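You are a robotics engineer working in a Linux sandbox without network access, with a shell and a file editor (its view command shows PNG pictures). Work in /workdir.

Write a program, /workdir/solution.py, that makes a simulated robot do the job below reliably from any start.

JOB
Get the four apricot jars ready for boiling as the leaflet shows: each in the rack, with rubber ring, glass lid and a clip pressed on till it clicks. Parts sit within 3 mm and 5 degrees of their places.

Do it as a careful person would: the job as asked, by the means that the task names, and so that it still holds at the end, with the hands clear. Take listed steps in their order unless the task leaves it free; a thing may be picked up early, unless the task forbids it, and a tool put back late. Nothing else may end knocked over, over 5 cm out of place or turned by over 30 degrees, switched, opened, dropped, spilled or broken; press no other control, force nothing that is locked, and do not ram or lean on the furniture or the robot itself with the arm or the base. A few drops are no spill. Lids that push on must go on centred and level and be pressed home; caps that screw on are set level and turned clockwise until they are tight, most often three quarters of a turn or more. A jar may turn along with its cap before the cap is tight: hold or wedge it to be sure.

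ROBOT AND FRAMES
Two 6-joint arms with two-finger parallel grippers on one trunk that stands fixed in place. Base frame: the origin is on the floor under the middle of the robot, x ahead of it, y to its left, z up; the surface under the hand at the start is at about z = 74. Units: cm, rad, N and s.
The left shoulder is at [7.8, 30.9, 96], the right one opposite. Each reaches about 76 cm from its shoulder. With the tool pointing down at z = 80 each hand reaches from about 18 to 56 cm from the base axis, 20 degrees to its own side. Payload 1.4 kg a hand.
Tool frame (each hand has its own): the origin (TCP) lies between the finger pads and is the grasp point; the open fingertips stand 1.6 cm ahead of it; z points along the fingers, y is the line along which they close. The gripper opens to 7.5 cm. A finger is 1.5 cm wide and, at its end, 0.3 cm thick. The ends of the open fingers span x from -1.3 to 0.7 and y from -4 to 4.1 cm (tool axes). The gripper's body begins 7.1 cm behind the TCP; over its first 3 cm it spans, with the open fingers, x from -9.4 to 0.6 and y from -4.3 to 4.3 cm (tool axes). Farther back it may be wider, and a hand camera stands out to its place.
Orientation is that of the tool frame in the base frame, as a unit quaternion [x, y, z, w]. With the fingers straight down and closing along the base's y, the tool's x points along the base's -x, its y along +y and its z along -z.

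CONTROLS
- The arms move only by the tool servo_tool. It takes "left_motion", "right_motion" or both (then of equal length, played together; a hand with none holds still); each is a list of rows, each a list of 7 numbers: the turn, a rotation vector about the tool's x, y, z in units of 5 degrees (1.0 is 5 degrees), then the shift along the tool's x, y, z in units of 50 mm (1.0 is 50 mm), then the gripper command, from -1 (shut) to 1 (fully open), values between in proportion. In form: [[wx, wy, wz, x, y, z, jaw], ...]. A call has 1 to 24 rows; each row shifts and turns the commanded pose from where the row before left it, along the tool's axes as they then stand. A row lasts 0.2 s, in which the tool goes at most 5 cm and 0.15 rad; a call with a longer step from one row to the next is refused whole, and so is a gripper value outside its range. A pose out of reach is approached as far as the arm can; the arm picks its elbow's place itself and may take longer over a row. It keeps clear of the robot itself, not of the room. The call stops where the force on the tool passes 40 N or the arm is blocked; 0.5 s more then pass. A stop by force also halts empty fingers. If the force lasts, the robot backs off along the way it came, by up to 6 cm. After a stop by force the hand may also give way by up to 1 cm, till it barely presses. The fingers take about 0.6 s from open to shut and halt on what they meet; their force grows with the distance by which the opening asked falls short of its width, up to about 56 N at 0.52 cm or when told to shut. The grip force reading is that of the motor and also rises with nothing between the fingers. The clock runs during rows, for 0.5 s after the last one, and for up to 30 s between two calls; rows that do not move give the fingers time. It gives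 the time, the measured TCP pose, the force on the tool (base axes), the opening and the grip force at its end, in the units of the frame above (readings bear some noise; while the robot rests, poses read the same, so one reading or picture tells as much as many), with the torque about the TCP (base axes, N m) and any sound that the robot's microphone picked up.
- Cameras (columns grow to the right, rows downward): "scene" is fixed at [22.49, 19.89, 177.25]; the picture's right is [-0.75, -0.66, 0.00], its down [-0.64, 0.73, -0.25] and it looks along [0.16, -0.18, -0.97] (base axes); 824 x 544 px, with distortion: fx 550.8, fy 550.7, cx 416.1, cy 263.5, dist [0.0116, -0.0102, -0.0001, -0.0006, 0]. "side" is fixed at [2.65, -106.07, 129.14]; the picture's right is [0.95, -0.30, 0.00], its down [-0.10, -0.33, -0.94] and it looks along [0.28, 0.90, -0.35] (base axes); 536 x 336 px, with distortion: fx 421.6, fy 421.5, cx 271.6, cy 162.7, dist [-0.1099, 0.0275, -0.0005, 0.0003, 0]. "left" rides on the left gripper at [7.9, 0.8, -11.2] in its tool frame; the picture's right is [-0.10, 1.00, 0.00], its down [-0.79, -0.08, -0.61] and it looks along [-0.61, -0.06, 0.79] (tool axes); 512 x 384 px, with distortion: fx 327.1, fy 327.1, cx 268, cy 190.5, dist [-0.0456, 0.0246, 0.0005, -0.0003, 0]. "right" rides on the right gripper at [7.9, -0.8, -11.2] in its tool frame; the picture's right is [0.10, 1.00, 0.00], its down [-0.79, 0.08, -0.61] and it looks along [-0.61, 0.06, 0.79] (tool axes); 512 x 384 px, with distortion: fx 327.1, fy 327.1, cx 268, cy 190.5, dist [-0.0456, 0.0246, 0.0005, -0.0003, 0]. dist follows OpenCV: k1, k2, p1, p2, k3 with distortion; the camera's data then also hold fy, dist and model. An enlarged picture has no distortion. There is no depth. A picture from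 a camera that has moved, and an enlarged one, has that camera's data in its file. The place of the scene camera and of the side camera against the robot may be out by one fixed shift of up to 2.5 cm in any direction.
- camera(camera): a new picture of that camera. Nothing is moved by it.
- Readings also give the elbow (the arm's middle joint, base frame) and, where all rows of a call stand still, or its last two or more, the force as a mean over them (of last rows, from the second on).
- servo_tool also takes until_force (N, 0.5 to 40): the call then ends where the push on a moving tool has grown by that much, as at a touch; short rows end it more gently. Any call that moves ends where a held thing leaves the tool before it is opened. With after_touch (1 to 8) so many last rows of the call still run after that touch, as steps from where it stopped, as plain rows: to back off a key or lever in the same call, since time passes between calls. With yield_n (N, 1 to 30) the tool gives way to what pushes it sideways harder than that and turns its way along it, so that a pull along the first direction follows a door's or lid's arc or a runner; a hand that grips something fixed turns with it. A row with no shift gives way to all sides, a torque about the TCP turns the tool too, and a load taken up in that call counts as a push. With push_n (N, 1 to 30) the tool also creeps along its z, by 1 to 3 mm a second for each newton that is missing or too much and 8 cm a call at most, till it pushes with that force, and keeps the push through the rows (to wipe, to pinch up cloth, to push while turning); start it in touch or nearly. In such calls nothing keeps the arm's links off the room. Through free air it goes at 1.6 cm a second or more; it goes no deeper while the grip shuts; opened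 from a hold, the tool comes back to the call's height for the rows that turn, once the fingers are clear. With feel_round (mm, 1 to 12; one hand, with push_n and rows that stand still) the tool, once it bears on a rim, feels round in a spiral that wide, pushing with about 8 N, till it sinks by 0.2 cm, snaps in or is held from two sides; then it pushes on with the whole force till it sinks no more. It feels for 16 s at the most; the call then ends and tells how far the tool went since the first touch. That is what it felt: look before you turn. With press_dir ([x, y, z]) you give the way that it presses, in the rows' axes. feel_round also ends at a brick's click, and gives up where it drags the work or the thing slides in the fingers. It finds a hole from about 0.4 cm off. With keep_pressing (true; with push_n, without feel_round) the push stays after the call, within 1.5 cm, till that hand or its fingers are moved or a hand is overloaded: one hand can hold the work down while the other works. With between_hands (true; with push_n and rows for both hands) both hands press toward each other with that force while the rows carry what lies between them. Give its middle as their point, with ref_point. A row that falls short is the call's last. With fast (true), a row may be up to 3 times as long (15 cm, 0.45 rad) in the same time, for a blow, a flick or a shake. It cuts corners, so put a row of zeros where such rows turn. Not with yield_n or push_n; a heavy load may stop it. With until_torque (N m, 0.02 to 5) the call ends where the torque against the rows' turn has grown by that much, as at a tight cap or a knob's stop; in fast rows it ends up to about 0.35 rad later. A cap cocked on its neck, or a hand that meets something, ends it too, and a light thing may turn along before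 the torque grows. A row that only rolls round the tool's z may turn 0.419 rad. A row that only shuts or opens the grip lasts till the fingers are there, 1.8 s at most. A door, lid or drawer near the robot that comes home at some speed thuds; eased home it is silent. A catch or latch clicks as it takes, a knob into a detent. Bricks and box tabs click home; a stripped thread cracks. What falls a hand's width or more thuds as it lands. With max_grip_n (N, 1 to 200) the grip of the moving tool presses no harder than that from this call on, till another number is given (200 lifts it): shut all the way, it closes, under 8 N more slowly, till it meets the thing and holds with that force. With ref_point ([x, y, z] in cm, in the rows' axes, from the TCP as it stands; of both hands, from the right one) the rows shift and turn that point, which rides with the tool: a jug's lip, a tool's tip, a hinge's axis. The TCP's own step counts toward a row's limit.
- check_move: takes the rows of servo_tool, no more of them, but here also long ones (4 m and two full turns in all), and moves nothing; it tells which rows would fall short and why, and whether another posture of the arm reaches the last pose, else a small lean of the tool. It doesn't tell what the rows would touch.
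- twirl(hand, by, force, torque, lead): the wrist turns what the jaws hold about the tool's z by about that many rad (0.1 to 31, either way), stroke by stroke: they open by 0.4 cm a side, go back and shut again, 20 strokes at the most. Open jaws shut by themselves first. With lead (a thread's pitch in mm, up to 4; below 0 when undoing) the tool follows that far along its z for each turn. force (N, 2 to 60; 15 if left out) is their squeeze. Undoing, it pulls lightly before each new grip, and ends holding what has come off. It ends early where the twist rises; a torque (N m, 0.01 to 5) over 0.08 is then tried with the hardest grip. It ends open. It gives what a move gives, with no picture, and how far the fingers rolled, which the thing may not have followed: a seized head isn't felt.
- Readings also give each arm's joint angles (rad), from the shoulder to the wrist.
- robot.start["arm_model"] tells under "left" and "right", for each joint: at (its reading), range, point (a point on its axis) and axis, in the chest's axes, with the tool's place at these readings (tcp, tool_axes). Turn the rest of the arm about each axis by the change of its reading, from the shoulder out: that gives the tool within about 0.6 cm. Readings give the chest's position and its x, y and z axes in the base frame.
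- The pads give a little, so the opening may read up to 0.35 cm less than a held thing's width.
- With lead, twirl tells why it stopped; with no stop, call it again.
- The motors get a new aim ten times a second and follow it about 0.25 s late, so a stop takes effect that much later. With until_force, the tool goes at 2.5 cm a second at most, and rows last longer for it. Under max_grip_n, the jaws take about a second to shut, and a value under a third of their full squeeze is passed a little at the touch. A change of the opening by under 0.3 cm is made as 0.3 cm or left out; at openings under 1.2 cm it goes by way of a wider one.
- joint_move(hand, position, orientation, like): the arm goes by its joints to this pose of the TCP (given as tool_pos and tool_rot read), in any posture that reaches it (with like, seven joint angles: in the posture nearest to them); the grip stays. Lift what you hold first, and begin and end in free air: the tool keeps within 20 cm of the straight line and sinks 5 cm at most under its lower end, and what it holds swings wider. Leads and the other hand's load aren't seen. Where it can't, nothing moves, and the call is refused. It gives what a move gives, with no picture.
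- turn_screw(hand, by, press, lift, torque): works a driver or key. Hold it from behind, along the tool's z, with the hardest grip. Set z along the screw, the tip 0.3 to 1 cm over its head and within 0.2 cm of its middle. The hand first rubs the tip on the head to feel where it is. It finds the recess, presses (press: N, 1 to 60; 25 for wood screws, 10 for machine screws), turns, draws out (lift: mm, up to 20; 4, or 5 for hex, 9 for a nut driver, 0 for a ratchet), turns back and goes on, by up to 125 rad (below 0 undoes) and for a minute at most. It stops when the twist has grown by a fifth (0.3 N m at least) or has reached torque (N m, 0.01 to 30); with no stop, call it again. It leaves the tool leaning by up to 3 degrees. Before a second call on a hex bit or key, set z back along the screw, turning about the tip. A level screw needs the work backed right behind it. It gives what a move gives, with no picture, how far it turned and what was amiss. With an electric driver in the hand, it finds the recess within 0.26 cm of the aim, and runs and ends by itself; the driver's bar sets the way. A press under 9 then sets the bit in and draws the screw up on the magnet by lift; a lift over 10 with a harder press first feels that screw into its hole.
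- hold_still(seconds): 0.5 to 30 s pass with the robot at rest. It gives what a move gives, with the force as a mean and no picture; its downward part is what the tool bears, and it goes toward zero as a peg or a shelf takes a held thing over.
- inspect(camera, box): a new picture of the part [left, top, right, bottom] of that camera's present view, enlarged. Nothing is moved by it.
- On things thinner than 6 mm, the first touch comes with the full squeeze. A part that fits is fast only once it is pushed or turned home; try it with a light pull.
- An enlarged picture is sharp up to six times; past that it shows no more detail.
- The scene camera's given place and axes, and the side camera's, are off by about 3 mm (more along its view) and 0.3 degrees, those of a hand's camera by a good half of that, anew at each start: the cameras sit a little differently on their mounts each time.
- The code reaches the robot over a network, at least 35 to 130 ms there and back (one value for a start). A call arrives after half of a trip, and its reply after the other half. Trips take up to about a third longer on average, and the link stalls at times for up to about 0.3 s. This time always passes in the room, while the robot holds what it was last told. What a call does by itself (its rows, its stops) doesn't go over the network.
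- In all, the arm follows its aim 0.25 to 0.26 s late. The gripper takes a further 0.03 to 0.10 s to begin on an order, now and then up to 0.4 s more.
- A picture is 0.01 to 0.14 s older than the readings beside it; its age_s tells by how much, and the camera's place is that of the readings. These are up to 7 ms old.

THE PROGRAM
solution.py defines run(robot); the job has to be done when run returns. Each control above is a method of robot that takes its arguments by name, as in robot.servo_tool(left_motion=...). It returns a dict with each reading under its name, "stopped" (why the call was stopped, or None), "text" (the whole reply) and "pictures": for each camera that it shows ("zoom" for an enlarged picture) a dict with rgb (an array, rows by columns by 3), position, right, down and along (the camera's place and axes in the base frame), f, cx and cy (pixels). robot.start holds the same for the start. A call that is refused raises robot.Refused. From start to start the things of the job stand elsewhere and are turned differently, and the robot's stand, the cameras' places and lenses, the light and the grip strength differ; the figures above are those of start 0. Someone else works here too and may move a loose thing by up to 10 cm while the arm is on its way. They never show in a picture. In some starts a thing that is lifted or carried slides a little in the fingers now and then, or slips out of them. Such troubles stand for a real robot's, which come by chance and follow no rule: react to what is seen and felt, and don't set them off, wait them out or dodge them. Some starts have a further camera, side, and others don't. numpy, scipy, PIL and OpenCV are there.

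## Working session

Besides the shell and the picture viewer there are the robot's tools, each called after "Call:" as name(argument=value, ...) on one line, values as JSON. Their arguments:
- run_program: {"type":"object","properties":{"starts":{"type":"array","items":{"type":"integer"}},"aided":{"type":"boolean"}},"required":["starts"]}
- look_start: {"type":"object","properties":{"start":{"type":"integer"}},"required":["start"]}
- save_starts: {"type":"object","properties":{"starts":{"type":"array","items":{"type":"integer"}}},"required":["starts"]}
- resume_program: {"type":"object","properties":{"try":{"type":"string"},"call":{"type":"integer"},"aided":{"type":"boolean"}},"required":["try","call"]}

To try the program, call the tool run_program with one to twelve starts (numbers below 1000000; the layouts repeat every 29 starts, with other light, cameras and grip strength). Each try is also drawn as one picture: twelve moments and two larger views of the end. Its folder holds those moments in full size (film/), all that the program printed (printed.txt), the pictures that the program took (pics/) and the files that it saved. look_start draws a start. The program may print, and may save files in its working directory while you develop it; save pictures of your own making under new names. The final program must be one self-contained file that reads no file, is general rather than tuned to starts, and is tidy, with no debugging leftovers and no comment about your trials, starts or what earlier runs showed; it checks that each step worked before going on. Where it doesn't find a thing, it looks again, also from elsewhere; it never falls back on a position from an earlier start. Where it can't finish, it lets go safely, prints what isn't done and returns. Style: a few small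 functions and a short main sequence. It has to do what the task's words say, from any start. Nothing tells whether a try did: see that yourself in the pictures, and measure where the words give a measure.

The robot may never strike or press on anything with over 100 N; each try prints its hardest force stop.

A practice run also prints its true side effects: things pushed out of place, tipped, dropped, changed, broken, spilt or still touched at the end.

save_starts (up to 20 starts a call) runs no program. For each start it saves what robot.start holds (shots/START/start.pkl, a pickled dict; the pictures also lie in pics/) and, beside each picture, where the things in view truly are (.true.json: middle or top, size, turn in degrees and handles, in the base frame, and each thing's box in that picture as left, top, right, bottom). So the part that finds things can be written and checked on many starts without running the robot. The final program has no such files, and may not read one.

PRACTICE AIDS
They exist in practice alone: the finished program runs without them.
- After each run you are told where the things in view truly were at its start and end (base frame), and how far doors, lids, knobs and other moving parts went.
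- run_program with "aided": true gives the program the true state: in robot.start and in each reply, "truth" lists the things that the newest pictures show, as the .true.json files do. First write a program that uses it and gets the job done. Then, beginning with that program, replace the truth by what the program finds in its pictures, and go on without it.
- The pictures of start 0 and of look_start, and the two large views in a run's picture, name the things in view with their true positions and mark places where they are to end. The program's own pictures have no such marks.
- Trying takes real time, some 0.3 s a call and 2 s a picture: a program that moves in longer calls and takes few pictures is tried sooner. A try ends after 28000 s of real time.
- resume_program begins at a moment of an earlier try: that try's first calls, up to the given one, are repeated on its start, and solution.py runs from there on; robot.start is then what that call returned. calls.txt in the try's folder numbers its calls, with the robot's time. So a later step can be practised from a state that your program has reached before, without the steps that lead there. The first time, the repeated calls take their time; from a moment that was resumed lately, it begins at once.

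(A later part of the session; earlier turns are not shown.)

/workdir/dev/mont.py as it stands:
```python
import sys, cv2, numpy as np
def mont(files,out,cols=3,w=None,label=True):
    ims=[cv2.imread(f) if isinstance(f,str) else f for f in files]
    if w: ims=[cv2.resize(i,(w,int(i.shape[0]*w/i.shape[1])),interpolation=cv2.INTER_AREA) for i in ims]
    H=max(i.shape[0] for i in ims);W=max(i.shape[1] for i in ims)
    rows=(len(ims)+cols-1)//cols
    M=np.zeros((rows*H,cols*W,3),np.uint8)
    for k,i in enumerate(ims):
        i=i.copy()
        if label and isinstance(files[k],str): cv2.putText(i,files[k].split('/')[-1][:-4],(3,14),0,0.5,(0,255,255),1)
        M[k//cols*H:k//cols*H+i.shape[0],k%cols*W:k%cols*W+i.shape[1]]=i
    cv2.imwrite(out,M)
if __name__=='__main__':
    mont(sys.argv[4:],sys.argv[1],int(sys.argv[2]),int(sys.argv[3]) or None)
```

View /workdir/tmp/a.png

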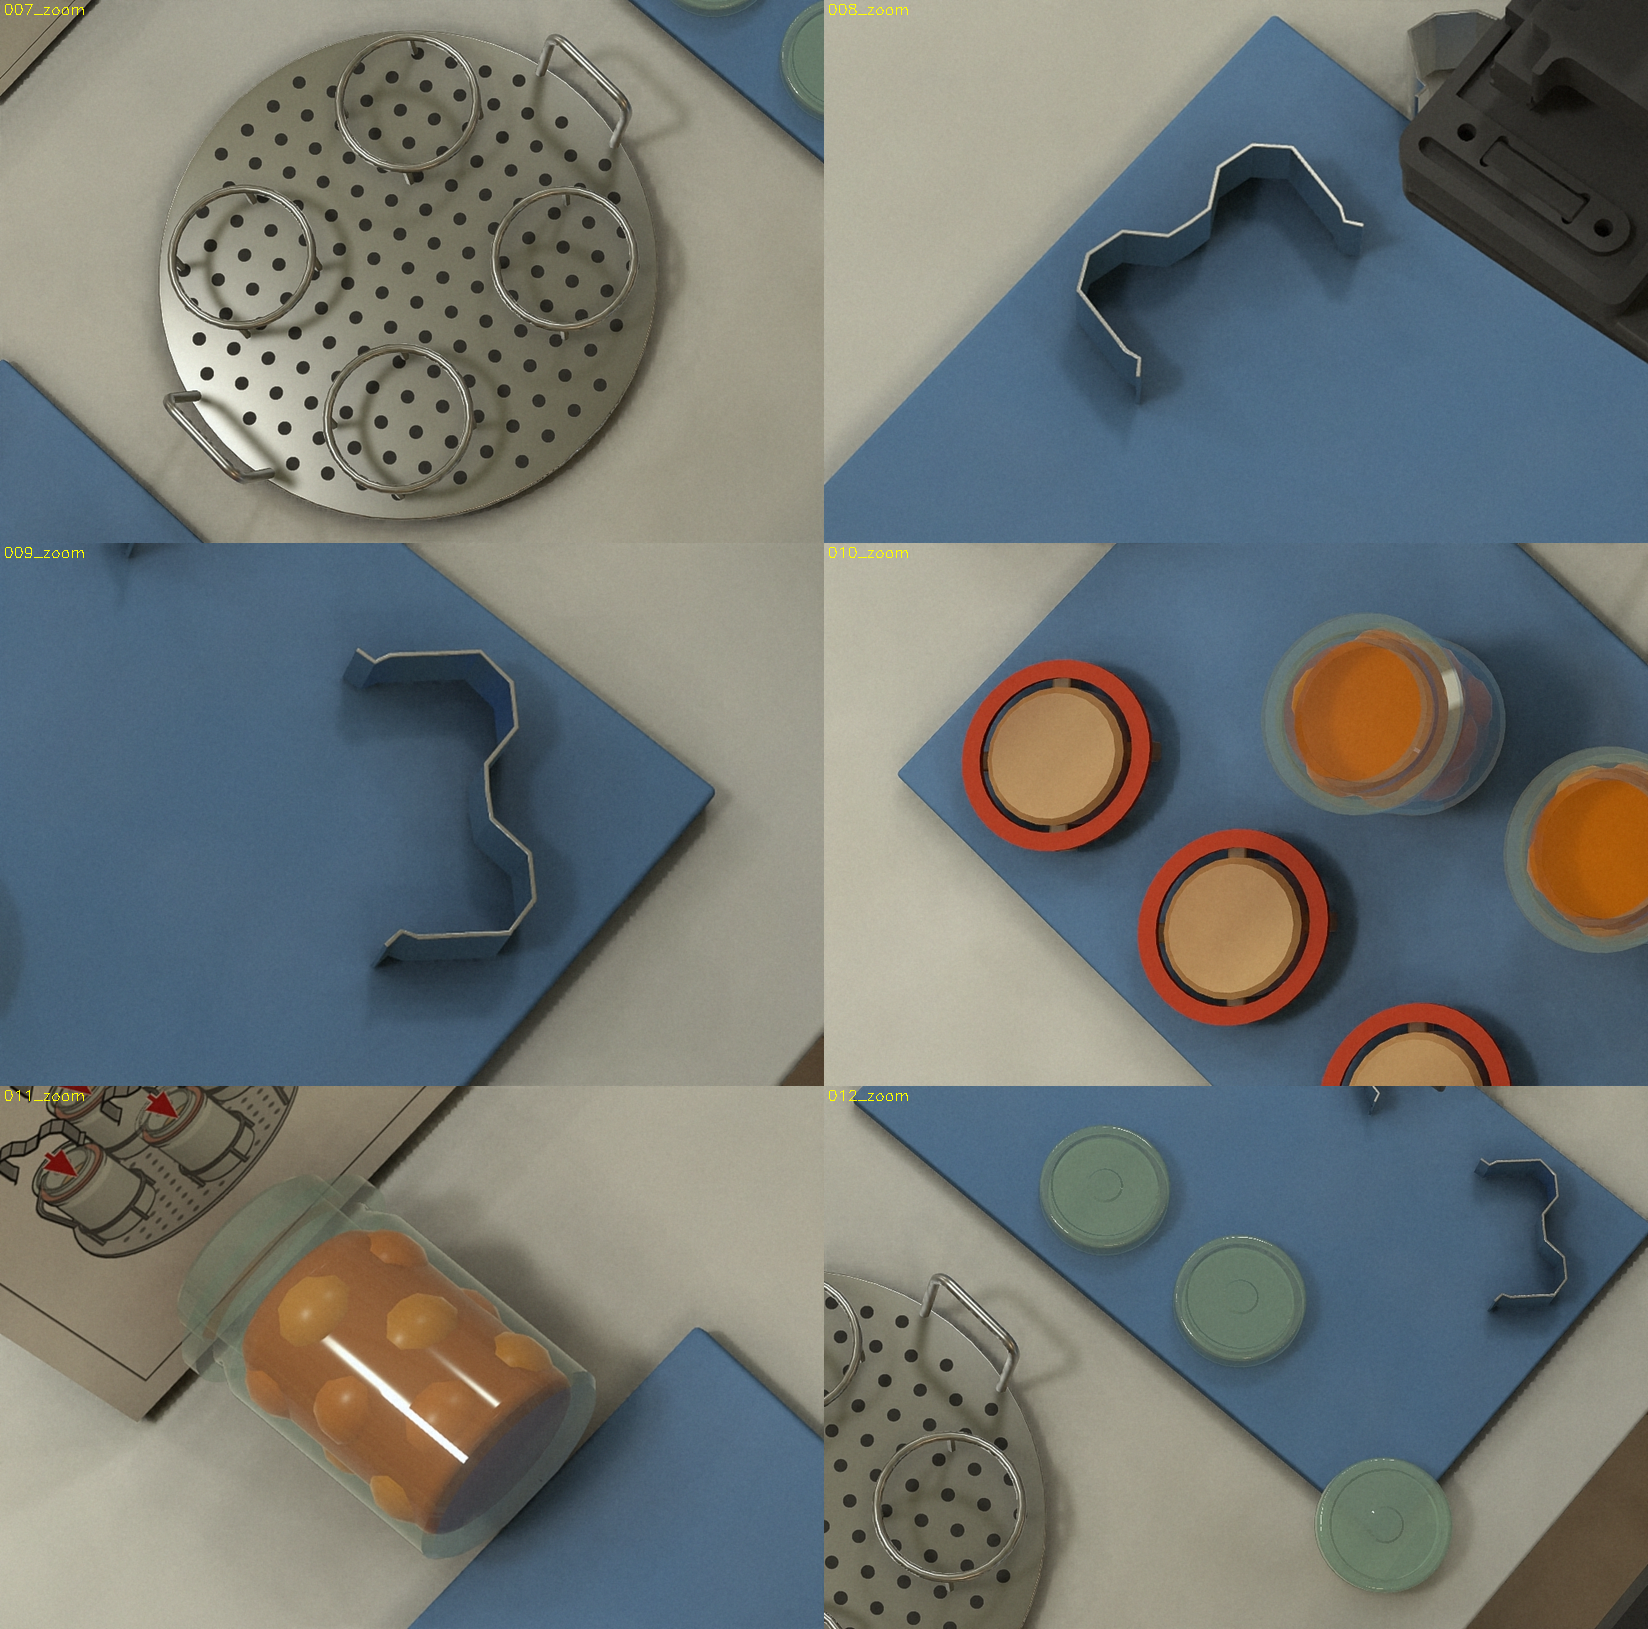

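View /workdir/tmp/b.png

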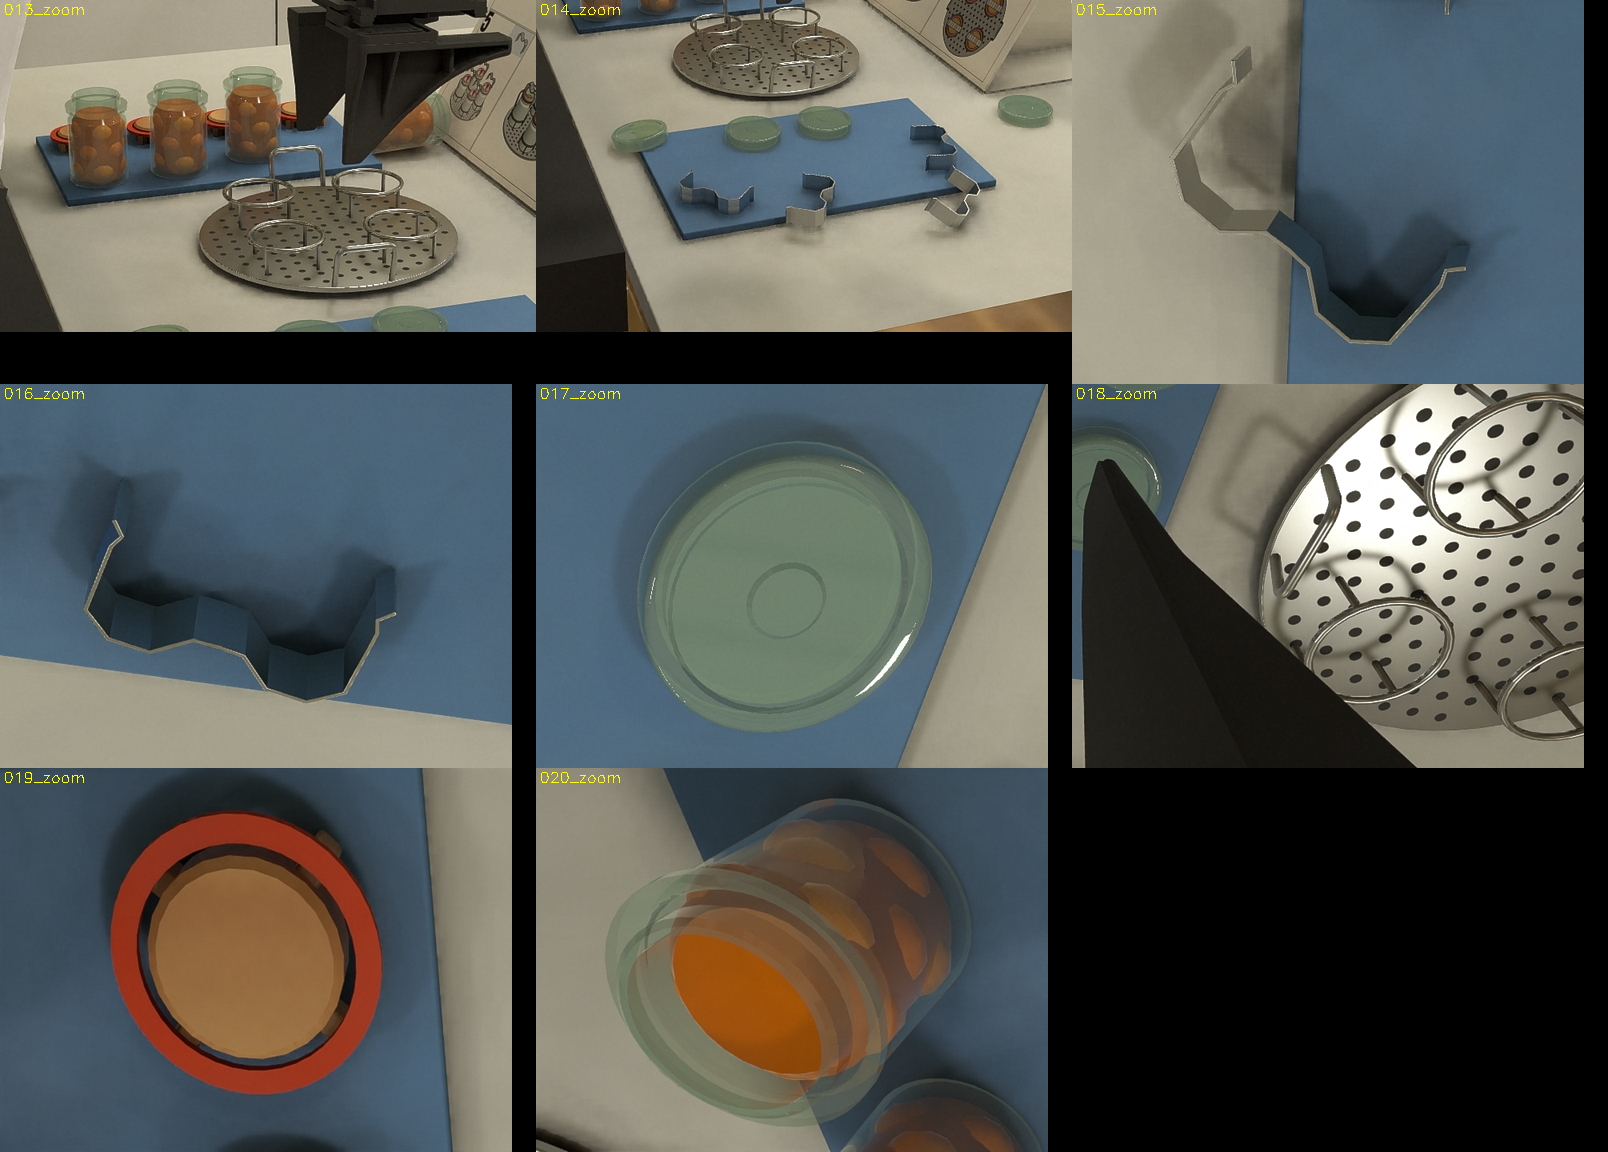

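```bash
cd /workdir; cat > dev/m2.py <<'E'
import pickle, cv2, numpy as np, sys
sys.path.insert(0,'dev')
from mont import mont
def ortho(p,z=75,x0=10,x1=90,y0=-50,y1=70,s=4.4):
    X,Y=np.meshgrid(np.arange(x1,x0,-1/s),np.arange(y1,y0,-1/s),indexing='ij')
    P=np.stack([X,Y,np.full_like(X,z)],-1)-p['position']
    u=P@p['right']/(P@p['along']);v=P@p['down']/(P@p['along'])
    d=p['dist'];r2=u*u+v*v;k=1+d[0]*r2+d[1]*r2*r2
    return cv2.remap(p['rgb'][:,:,::-1],(u*k*p['f']+p['cx']).astype('f4'),(v*k*p['f']+p['cy']).astype('f4'),cv2.INTER_CUBIC)
ims=[]
for i in range(29):
    s=pickle.load(open(f'shots/{i}/start.pkl','rb'))
    im=ortho(s['pictures']['scene'])
    cv2.putText(im,str(i),(5,25),0,0.9,(0,255,255),2)
    ims.append(im)
mont(ims[4:16],'tmp/a.png',3);mont(ims[16:29],'tmp/b.png',3)
E
python3 dev/m2.py
```

```text
(no output)
```

View /workdir/tmp/a.png

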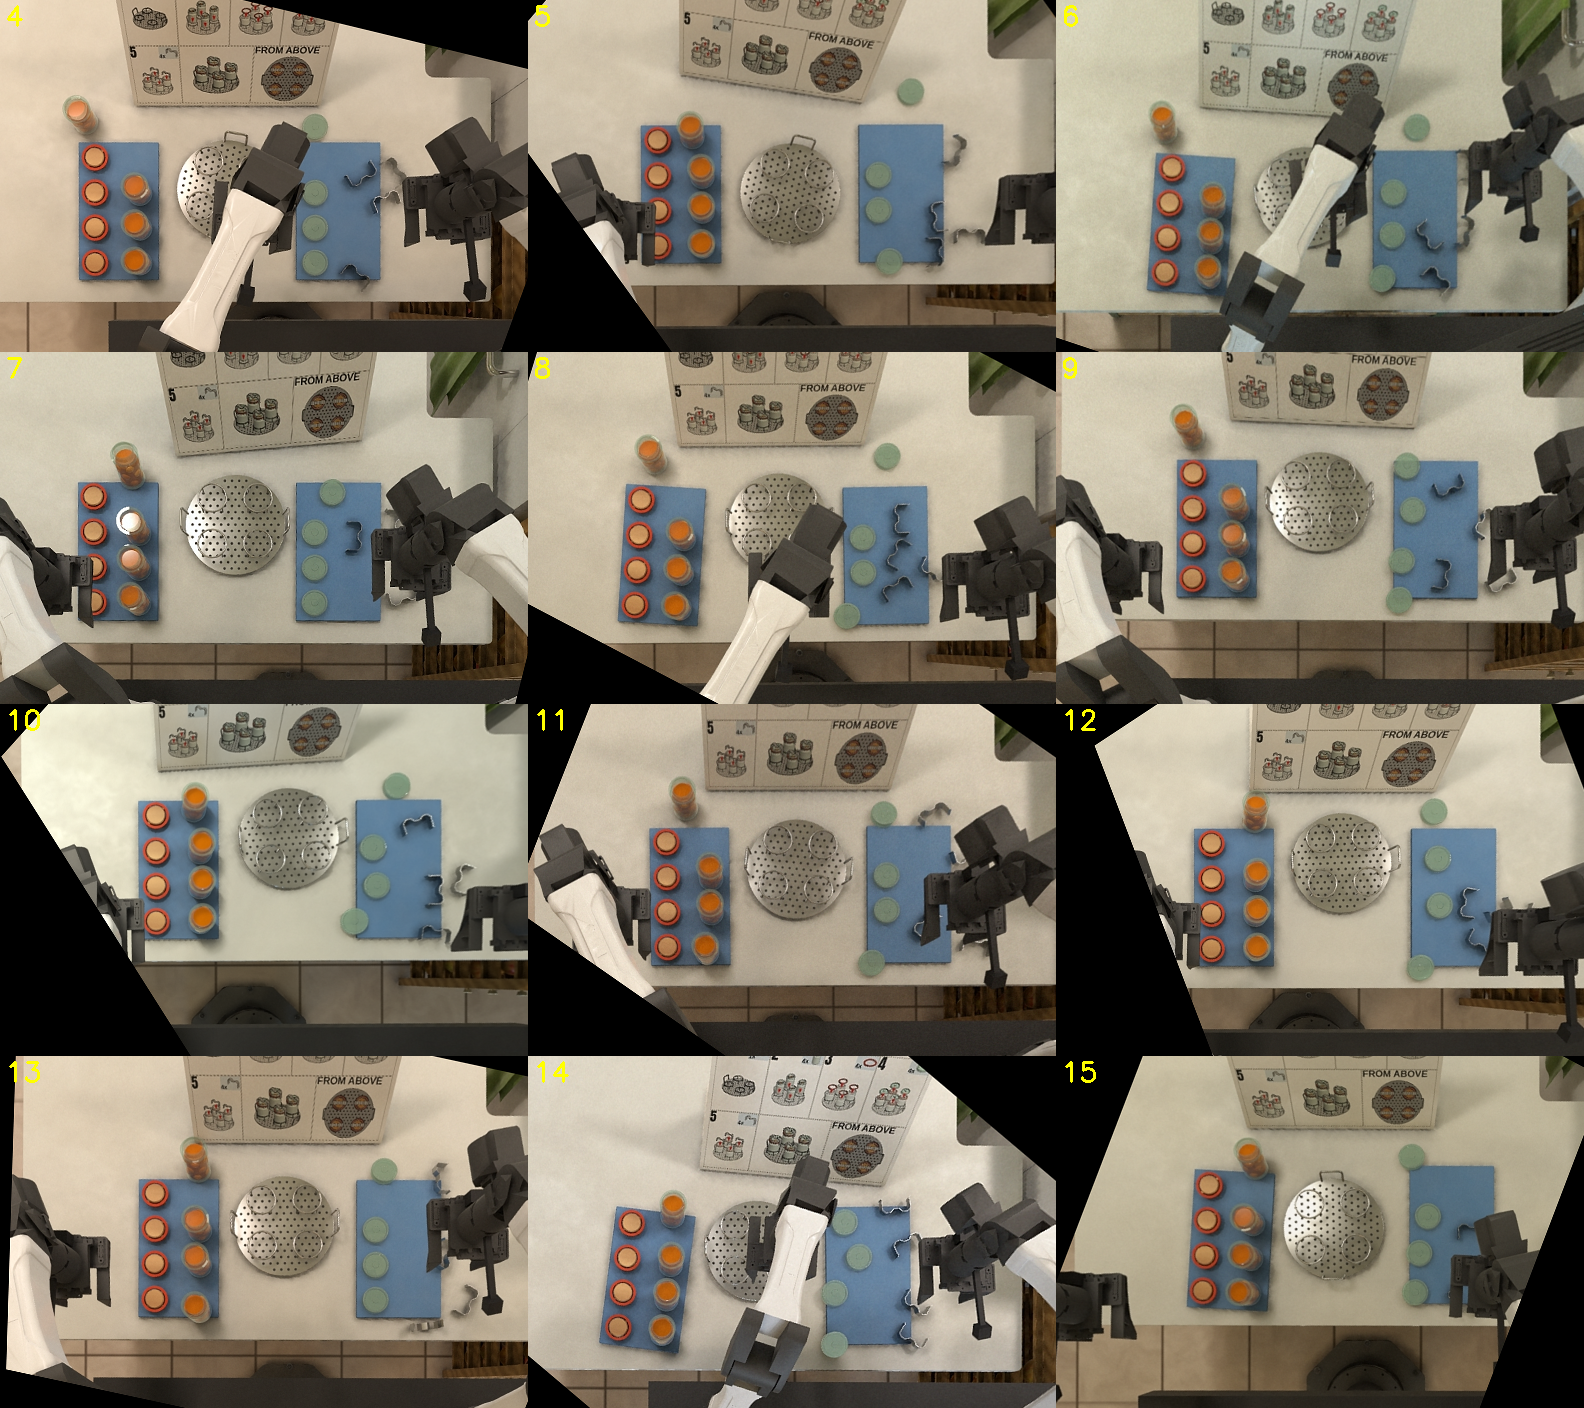

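View /workdir/tmp/b.png

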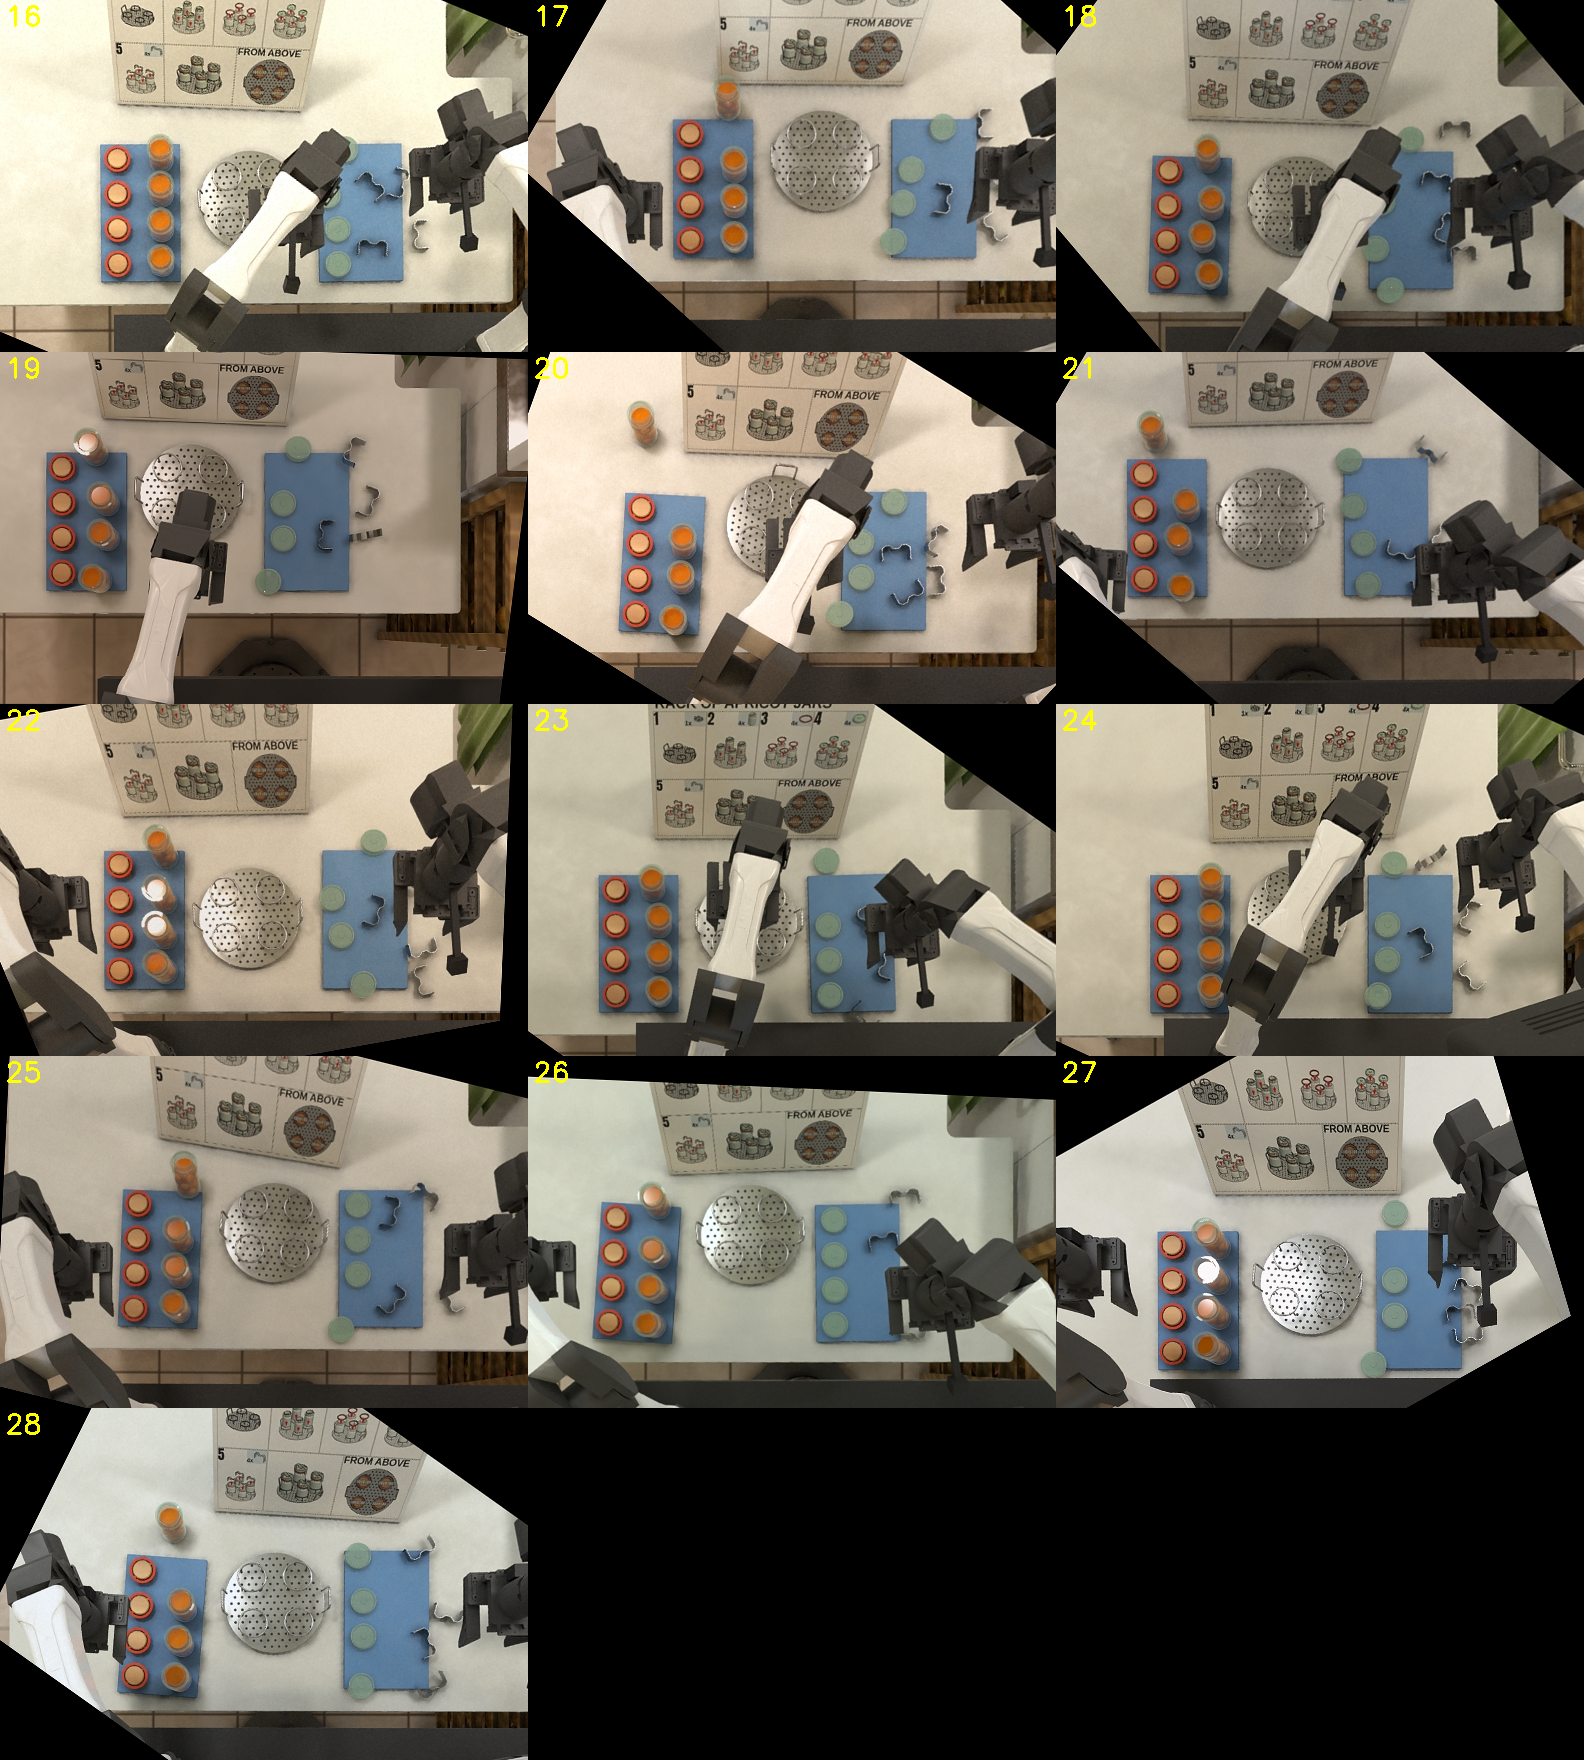

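```bash
cd /workdir; cat > solution.py <<'E'
import numpy as np, pickle, time, os, sys
from scipy.spatial.transform import Rotation as Rot
def show(tag,r):
    print(tag,r['t'],r['left_tool_pos'],r['left_tool_rot'],r['left_joint angles'],r['left_contact_force'],r['left_width'],r['left_grasp_force'],r['stopped'],list(r.get('pictures',{})),'wall %.1f'%(time.time()-T0))
def run(robot):
    global T0
    T0=time.time()
    print(os.getcwd(),os.listdir('.'),os.cpu_count(),os.path.exists('/workdir/dev'),sys.version)
    show('start',robot.start)
    Z=[0,0,0,0,0,0,1]
    r=robot.servo_tool(left_motion=[Z]); show('zero',r); print(r['text']); print(r.keys())
    r=robot.servo_tool(left_motion=[Z]); show('zero',r)
    r=robot.servo_tool(left_motion=[[0,0,0,-0.5,0,0,1]]*4); show('x+10',r)
    r=robot.hold_still(seconds=1); show('hold',r)
    for k in range(6):
        r=robot.servo_tool(left_motion=[[0,0,0,0,0.04,0,1]]); show('y+0.2',r)
    for k in range(8):
        r=robot.servo_tool(left_motion=[[0,0,0,0,-0.04,0,1]]); show('y-0.2',r)
    for k in range(6):
        r=robot.servo_tool(left_motion=[[0,0,0,0,0,0.04,1]]); show('z-0.2',r)
    for k in range(8):
        r=robot.servo_tool(left_motion=[[0,0,0,0,0,-0.04,1]]); show('z+0.2',r)
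    r=robot.check_move(left_motion=[[0,0,0,-8,0,0,1]]); print(r)
    r=robot.joint_move(hand='left',position=[40,30,100],orientation=[0,1,0,0]); show('jm',r); print(r['text'])
    r=robot.camera(camera='left'); print(r.keys(),r['text'],'wall %.1f'%(time.time()-T0))
    r=robot.inspect(camera='left',box=[100,100,300,250]); print(r.keys(),r['text'],'wall %.1f'%(time.time()-T0))
    r=robot.inspect(camera='scene',box=[100,100,300,250]); print(r.keys(),r['text'],'wall %.1f'%(time.time()-T0))
E
```

```text
(no output)
```

Call:
run_program(starts=[0])

```text
start 0: the program ran to its end; ended at 30 s after 37 calls; force stops 0; side effects: none; picture: runs/004_start0/film.png
truly, at the start (base frame, cm): boiling rack middle [45.1, 9.7, 76.4], turned -94.0 degrees; apricot jar middle [28.8, 28.7, 79.0], turned -90.0 degrees; rubber ring middle [28.7, 38.5, 75.9], turned -90.0 degrees; glass lid middle [25.5, -6.9, 75.1], turned -57.0 degrees; apricot jar middle [36.6, 28.7, 79.0], turned -90.0 degrees; rubber ring middle [36.5, 38.5, 75.9], turned -90.0 degrees; glass lid middle [36.6, -10.5, 75.4], turned -90.0 degrees; apricot jar middle [44.6, 30.6, 79.0], turned 167.0 degrees; rubber ring middle [44.3, 38.5, 75.9], turned -90.0 degrees; glass lid middle [44.4, -10.5, 75.4], turned -90.0 degrees; apricot jar middle [60.2, 29.8, 76.8], turned -85.0 degrees; rubber ring middle [52.1, 38.5, 75.9], turned -90.0 degrees; glass lid middle [66.7, -13.1, 74.6], turned -11.0 degrees; spring clip middle [49.9, -28.2, 75.4], turned 46.0 degrees; spring clip middle [37.4, -24.8, 75.6], turned 56.0 degrees; spring clip middle [29.2, -21.0, 75.6], turned -46.0 degrees
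truly, at the end (base frame, cm): boiling rack middle [45.1, 9.7, 76.4], turned -94.0 degrees; apricot jar middle [28.8, 28.7, 79.0], turned -90.0 degrees; glass lid middle [25.5, -6.9, 75.1], turned -57.0 degrees; apricot jar middle [36.6, 28.7, 79.0], turned -90.0 degrees; rubber ring middle [36.5, 38.5, 75.9], turned -90.0 degrees; glass lid middle [36.6, -10.5, 75.4], turned -90.0 degrees; apricot jar middle [44.6, 30.6, 79.0], turned 167.0 degrees; rubber ring middle [44.3, 38.5, 75.9], turned -90.0 degrees; glass lid middle [44.4, -10.5, 75.4], turned -90.0 degrees; apricot jar middle [60.2, 29.8, 76.8], turned -85.0 degrees; rubber ring middle [52.1, 38.5, 75.9], turned -90.0 degrees; glass lid middle [66.7, -13.1, 74.6], turned -11.0 degrees; spring clip middle [49.9, -28.2, 75.4], turned 46.0 degrees; spring clip middle [37.4, -24.8, 75.6], turned 56.0 degrees; spring clip middle [29.2, -21.0, 75.6], turned -46.0 degrees; spring clip middle [52.6, -19.1, 75.6], turned 77.0 degrees
4.54] [-0.004, 1.0, 0.002, -0.01] [-0.337, 0.471, 0.0, 1.381, 1.307, 1.581, -0.33] [-1.5, 0.6, -1.0] 7.5 0.2 None [] wall 18.7
z+0.2 24.7 [38.03, 42.88, 94.58] [-0.003, 1.0, 0.001, -0.012] [-0.337, 0.473, 0.0, 1.379, 1.312, 1.581, -0.33] [-3.2, 0.3, -1.2] 7.5 0.0 None [] wall 19.3
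z+0.2 25.5 [38.12, 42.91, 94.86] [-0.003, 1.0, 0.002, -0.011] [-0.337, 0.473, 0.0, 1.368, 1.321, 1.581, -0.33] [-1.7, -0.6, -1.3] 7.5 0.0 None [] wall 19.8
z+0.2 26.3 [38.11, 42.9, 95.08] [-0.003, 1.0, 0.002, -0.011] [-0.337, 0.473, 0.0, 1.358, 1.332, 1.581, -0.33] [-2.6, -0.6, -1.4] 7.5 0.1 None [] wall 20.4
z+0.2 27.2 [38.0, 42.86, 95.15] [-0.003, 1.0, 0.001, -0.013] [-0.337, 0.471, 0.0, 1.358, 1.337, 1.581, -0.33] [-2.4, 0.2, -2.7] 7.5 0.0 None [] wall 21.0
z+0.2 28.0 [38.12, 42.9, 95.49] [-0.003, 1.0, 0.001, -0.011] [-0.337, 0.473, 0.0, 1.344, 1.347, 1.581, -0.33] [-2.1, -0.7, -1.2] 7.5 0.0 None [] wall 21.6
{'stopped': None, 'text': 'left hand would fall short: row 1 (row 1: joint 4 at its end (1 is at the shoulder); short by 33.8 cm and 0.0 rad; no clear posture reaches the last pose from here)', 'left hand would fall short': 'row 1 (row 1: joint 4 at its end (1 is at the shoulder); short by 33.8 cm and 0.0 rad; no clear posture reaches the last pose from here)', 'pictures': {}}
jm 29.2 [40.4, 29.85, 98.83] [0.026, 1.0, -0.001, -0.006] [0.009, 0.476, 0.0, 1.203, 1.475, 1.569, -0.044] [0.2, 0.4, -1.3] 7.5 0.1 None [] wall 22.8
t: 29.2
left_tool_pos: [40.4, 29.85, 98.83]
left_tool_rot: [0.026, 1.0, -0.001, -0.006]
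left_contact_force: [0.2, 0.4, -1.3]
left_ft_torque: [0.01, -0.04, -0.02]
left_width: 7.5
left_grasp_force: 0.1
left_joint angles: [0.009, 0.476, 0.0, 1.203, 1.475, 1.569, -0.044]
left_elbow: [20.09, 29.9, 119.51]
right_tool_pos: [34.38, -19.14, 95.86]
right_tool_rot: [-0.004, 1.0, 0.007, -0.002]
right_contact_force: [0.4, 0.3, 1.2]
right_ft_torque: [0.0, 0.0, -0.01]
right_width: 7.5
right_grasp_force: 0.0
right_joint angles: [0.314, 0.283, 0.0, 1.587, 1.272, 1.555, 0.305]
right_elbow: [14.89, -27.09, 121.39]
chest position: [-0.01, 0.01, 95.99]
chest axes: [[1.0, 0.0, 0.0], [0.0, 1.0, 0.0], [0.0, 0.0, 1.0]]
dict_keys(['stopped', 'text', 'taken', 'pictures']) taken wall 23.4
dict_keys(['stopped', 'text', '2.53 times; it has an f, cx and cy of its own', 'pictures']) 2.53 times; it has an f, cx and cy of its own wall 23.9
dict_keys(['stopped', 'text', '3.62 times; it has an f, cx and cy of its own', 'pictures']) 3.62 times; it has an f, cx and cy of its own wall 24.6
```

```bash
cd /workdir; cat $(ls -d runs/* | tail -1)/printed.txt
```

```text
/workdir/runs/004_start0 ['.link', 'solution.py', 'printed.txt', 'pics'] 2 True 3.13.15 (main, Aug  5 2026, 12:25:43) [GCC 15.3.0]
start 0.0 [28.24, 43.06, 95.64] [-0.006, 1.0, 0.002, -0.008] [-0.45, 0.11, 0.0, 1.805, 1.237, 1.581, -0.438] [0.2, 1.1, -0.4] 7.5 0.0 None ['scene', 'right', 'left', 'side'] wall 0.0
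zero 0.8 [28.24, 43.06, 95.64] [-0.006, 1.0, 0.002, -0.008] [-0.452, 0.11, 0.0, 1.805, 1.239, 1.583, -0.438] [0.5, 0.5, 0.1] 7.5 0.1 None [] wall 0.6
t: 0.8
left_tool_pos: [28.24, 43.06, 95.64]
left_tool_rot: [-0.006, 1.0, 0.002, -0.008]
left_contact_force: [0.5, 0.5, 0.1]
left_mean force: [-0.18, 0.0, 0.15]
left_ft_torque: [0.01, -0.01, 0.05]
left_width: 7.5
left_grasp_force: 0.1
left_joint angles: [-0.452, 0.11, 0.0, 1.805, 1.239, 1.583, -0.438]
left_elbow: [10.38, 32.1, 122.19]
right_tool_pos: [34.39, -19.13, 95.86]
right_tool_rot: [-0.004, 1.0, 0.007, -0.002]
right_contact_force: [-0.6, 1.2, 0.2]
right_mean force: [0.08, -0.12, 0.08]
right_ft_torque: [-0.01, 0.0, 0.01]
right_width: 7.5
right_grasp_force: 0.1
right_joint angles: [0.314, 0.283, 0.0, 1.587, 1.272, 1.555, 0.305]
right_elbow: [14.89, -27.09, 121.39]
left joints allow a turn about the tool's z of: [1.571, -2.618]
chest position: [-0.01, 0.01, 95.99]
chest axes: [[1.0, 0.0, 0.0], [0.0, 1.0, 0.0], [0.0, 0.0, 1.0]]
dict_keys(['stopped', 'text', 't', 'left_tool_pos', 'left_tool_rot', 'left_contact_force', 'left_mean force', 'left_ft_torque', 'left_width', 'left_grasp_force', 'left_joint angles', 'left_elbow', 'right_tool_pos', 'right_tool_rot', 'right_contact_force', 'right_mean force', 'right_ft_torque', 'right_width', 'right_grasp_force', 'right_joint angles', 'right_elbow', "left joints allow a turn about the tool's z of", 'chest position', 'chest axes', 'pictures'])
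zero 1.7 [28.24, 43.06, 95.64] [-0.006, 1.0, 0.002, -0.008] [-0.452, 0.11, 0.0, 1.805, 1.239, 1.583, -0.438] [-0.2, 0.1, -0.1] 7.5 0.2 None [] wall 1.2
x+10 3.1 [38.32, 43.24, 95.56] [0.0, 1.0, 0.007, 0.004] [-0.342, 0.45, 0.0, 1.365, 1.312, 1.581, -0.342] [-2.4, -0.6, -0.9] 7.5 0.0 None [] wall 2.2
hold 4.7 [38.04, 43.11, 95.71] [-0.003, 1.0, 0.004, -0.002] [-0.342, 0.452, 0.0, 1.36, 1.33, 1.581, -0.335] [-2.6, -1.2, -0.8] 7.5 0.1 None [] wall 3.2
y+0.2 5.5 [38.12, 43.19, 95.78] [-0.003, 1.0, 0.004, -0.001] [-0.344, 0.454, 0.0, 1.353, 1.333, 1.581, -0.335] [-2.6, -1.2, -2.0] 7.5 0.0 None [] wall 3.8
y+0.2 6.4 [38.14, 43.33, 95.72] [-0.005, 1.0, 0.004, -0.002] [-0.347, 0.459, 0.0, 1.349, 1.335, 1.581, -0.337] [-4.3, -1.1, -1.8] 7.5 0.0 None [] wall 4.8
y+0.2 7.2 [38.22, 43.42, 95.8] [-0.006, 1.0, 0.004, -0.002] [-0.347, 0.464, 0.0, 1.34, 1.339, 1.581, -0.337] [-3.6, -1.5, -1.6] 7.5 0.0 None [] wall 5.4
y+0.2 8.0 [38.1, 43.59, 95.81] [-0.009, 1.0, 0.004, -0.003] [-0.354, 0.464, 0.0, 1.339, 1.34, 1.581, -0.337] [-3.0, -1.7, -1.7] 7.5 0.0 None [] wall 6.0
y+0.2 8.9 [38.12, 43.92, 95.78] [-0.01, 1.0, 0.004, -0.003] [-0.361, 0.468, 0.0, 1.333, 1.34, 1.581, -0.342] [-3.6, -2.0, -0.5] 7.5 0.1 None [] wall 6.7
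y+0.2 9.7 [38.18, 44.09, 95.86] [-0.009, 1.0, 0.005, -0.002] [-0.365, 0.471, 0.0, 1.325, 1.344, 1.581, -0.347] [-4.0, -2.1, -0.9] 7.5 0.3 None [] wall 7.3
y-0.2 10.5 [38.21, 44.09, 95.86] [-0.009, 1.0, 0.005, -0.002] [-0.365, 0.473, 0.0, 1.323, 1.344, 1.581, -0.347] [-1.7, -1.1, -0.3] 7.5 0.0 None [] wall 7.9
y-0.2 11.4 [38.27, 44.01, 95.85] [-0.007, 1.0, 0.005, -0.001] [-0.363, 0.473, 0.0, 1.323, 1.344, 1.581, -0.347] [-1.6, -0.7, -0.3] 7.5 0.1 None [] wall 8.5
y-0.2 12.2 [38.3, 43.95, 95.86] [-0.006, 1.0, 0.005, -0.001] [-0.36, 0.473, 0.0, 1.325, 1.344, 1.581, -0.347] [-0.5, -0.6, 0.5] 7.5 0.0 None [] wall 9.5
y-0.2 13.0 [38.31, 43.92, 95.85] [-0.006, 1.0, 0.005, -0.001] [-0.36, 0.473, 0.0, 1.325, 1.344, 1.581, -0.347] [0.1, 0.5, 0.9] 7.5 0.0 None [] wall 10.1
y-0.2 13.8 [38.37, 43.75, 95.8] [-0.004, 1.0, 0.004, -0.002] [-0.354, 0.473, 0.0, 1.326, 1.342, 1.581, -0.346] [0.8, 1.2, 1.1] 7.5 0.0 None [] wall 10.7
y-0.2 14.7 [38.43, 43.54, 95.79] [-0.003, 1.0, 0.004, -0.002] [-0.349, 0.473, 0.0, 1.326, 1.342, 1.581, -0.342] [0.4, 1.2, 1.2] 7.5 0.0 None [] wall 11.3
y-0.2 15.5 [38.32, 43.41, 95.68] [-0.004, 1.0, 0.003, -0.004] [-0.347, 0.473, 0.0, 1.332, 1.342, 1.581, -0.339] [1.2, 1.0, 1.4] 7.5 0.1 None [] wall 12.0
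y-0.2 16.4 [38.35, 43.25, 95.69] [-0.004, 1.0, 0.003, -0.004] [-0.342, 0.473, 0.0, 1.332, 1.342, 1.581, -0.335] [1.3, 1.0, 1.3] 7.5 0.1 None [] wall 12.6
z-0.2 17.2 [38.14, 43.08, 95.41] [-0.003, 1.0, 0.002, -0.01] [-0.34, 0.471, 0.0, 1.346, 1.342, 1.581, -0.333] [1.5, 0.8, 1.6] 7.5 0.0 None [] wall 13.3
z-0.2 18.0 [38.11, 43.03, 95.26] [-0.003, 1.0, 0.002, -0.01] [-0.34, 0.471, 0.0, 1.353, 1.337, 1.581, -0.332] [2.1, 1.0, 1.3] 7.5 0.0 None [] wall 14.3
z-0.2 18.9 [38.15, 43.0, 95.1] [-0.003, 1.0, 0.002, -0.01] [-0.339, 0.471, 0.0, 1.358, 1.33, 1.581, -0.33] [2.0, 1.8, 1.2] 7.5 0.1 None [] wall 14.9
z-0.2 19.7 [38.15, 42.99, 94.86] [-0.003, 1.0, 0.002, -0.01] [-0.339, 0.471, 0.0, 1.367, 1.319, 1.581, -0.33] [1.2, 0.9, 2.1] 7.5 0.0 None [] wall 15.5
z-0.2 20.5 [38.24, 43.0, 94.81] [-0.004, 1.0, 0.003, -0.008] [-0.337, 0.471, 0.0, 1.368, 1.314, 1.581, -0.33] [1.4, 1.7, 1.1] 7.5 0.0 None [] wall 16.1
z-0.2 21.3 [38.19, 42.95, 94.52] [-0.003, 1.0, 0.002, -0.009] [-0.337, 0.471, 0.0, 1.381, 1.306, 1.581, -0.33] [2.3, 1.2, 1.3] 7.5 0.1 None [] wall 16.7
z+0.2 22.2 [38.22, 42.96, 94.51] [-0.003, 1.0, 0.003, -0.009] [-0.337, 0.471, 0.0, 1.381, 1.304, 1.581, -0.33] [1.0, 0.5, 0.1] 7.5 0.0 None [] wall 17.2
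z+0.2 23.0 [38.2, 42.95, 94.52] [-0.003, 1.0, 0.002, -0.009] [-0.337, 0.471, 0.0, 1.381, 1.304, 1.581, -0.33] [-0.5, -0.5, -0.1] 7.5 0.2 None [] wall 17.8
z+0.2 23.8 [38.17, 42.93, 94.54] [-0.004, 1.0, 0.002, -0.01] [-0.337, 0.471, 0.0, 1.381, 1.307, 1.581, -0.33] [-1.5, 0.6, -1.0] 7.5 0.2 None [] wall 18.7
z+0.2 24.7 [38.03, 42.88, 94.58] [-0.003, 1.0, 0.001, -0.012] [-0.337, 0.473, 0.0, 1.379, 1.312, 1.581, -0.33] [-3.2, 0.3, -1.2] 7.5 0.0 None [] wall 19.3
z+0.2 25.5 [38.12, 42.91, 94.86] [-0.003, 1.0, 0.002, -0.011] [-0.337, 0.473, 0.0, 1.368, 1.321, 1.581, -0.33] [-1.7, -0.6, -1.3] 7.5 0.0 None [] wall 19.8
z+0.2 26.3 [38.11, 42.9, 95.08] [-0.003, 1.0, 0.002, -0.011] [-0.337, 0.473, 0.0, 1.358, 1.332, 1.581, -0.33] [-2.6, -0.6, -1.4] 7.5 0.1 None [] wall 20.4
z+0.2 27.2 [38.0, 42.86, 95.15] [-0.003, 1.0, 0.001, -0.013] [-0.337, 0.471, 0.0, 1.358, 1.337, 1.581, -0.33] [-2.4, 0.2, -2.7] 7.5 0.0 None [] wall 21.0
z+0.2 28.0 [38.12, 42.9, 95.49] [-0.003, 1.0, 0.001, -0.011] [-0.337, 0.473, 0.0, 1.344, 1.347, 1.581, -0.33] [-2.1, -0.7, -1.2] 7.5 0.0 None [] wall 21.6
{'stopped': None, 'text': 'left hand would fall short: row 1 (row 1: joint 4 at its end (1 is at the shoulder); short by 33.8 cm and 0.0 rad; no clear posture reaches the last pose from here)', 'left hand would fall short': 'row 1 (row 1: joint 4 at its end (1 is at the shoulder); short by 33.8 cm and 0.0 rad; no clear posture reaches the last pose from here)', 'pictures': {}}
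jm 29.2 [40.4, 29.85, 98.83] [0.026, 1.0, -0.001, -0.006] [0.009, 0.476, 0.0, 1.203, 1.475, 1.569, -0.044] [0.2, 0.4, -1.3] 7.5 0.1 None [] wall 22.8
t: 29.2
left_tool_pos: [40.4, 29.85, 98.83]
left_tool_rot: [0.026, 1.0, -0.001, -0.006]
left_contact_force: [0.2, 0.4, -1.3]
left_ft_torque: [0.01, -0.04, -0.02]
left_width: 7.5
left_grasp_force: 0.1
left_joint angles: [0.009, 0.476, 0.0, 1.203, 1.475, 1.569, -0.044]
left_elbow: [20.09, 29.9, 119.51]
right_tool_pos: [34.38, -19.14, 95.86]
right_tool_rot: [-0.004, 1.0, 0.007, -0.002]
right_contact_force: [0.4, 0.3, 1.2]
right_ft_torque: [0.0, 0.0, -0.01]
right_width: 7.5
right_grasp_force: 0.0
right_joint angles: [0.314, 0.283, 0.0, 1.587, 1.272, 1.555, 0.305]
right_elbow: [14.89, -27.09, 121.39]
chest position: [-0.01, 0.01, 95.99]
chest axes: [[1.0, 0.0, 0.0], [0.0, 1.0, 0.0], [0.0, 0.0, 1.0]]
dict_keys(['stopped', 'text', 'taken', 'pictures']) taken wall 23.4
dict_keys(['stopped', 'text', '2.53 times; it has an f, cx and cy of its own', 'pictures']) 2.53 times; it has an f, cx and cy of its own wall 23.9
dict_keys(['stopped', 'text', '3.62 times; it has an f, cx and cy of its own', 'pictures']) 3.62 times; it has an f, cx and cy of its own wall 24.6
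```

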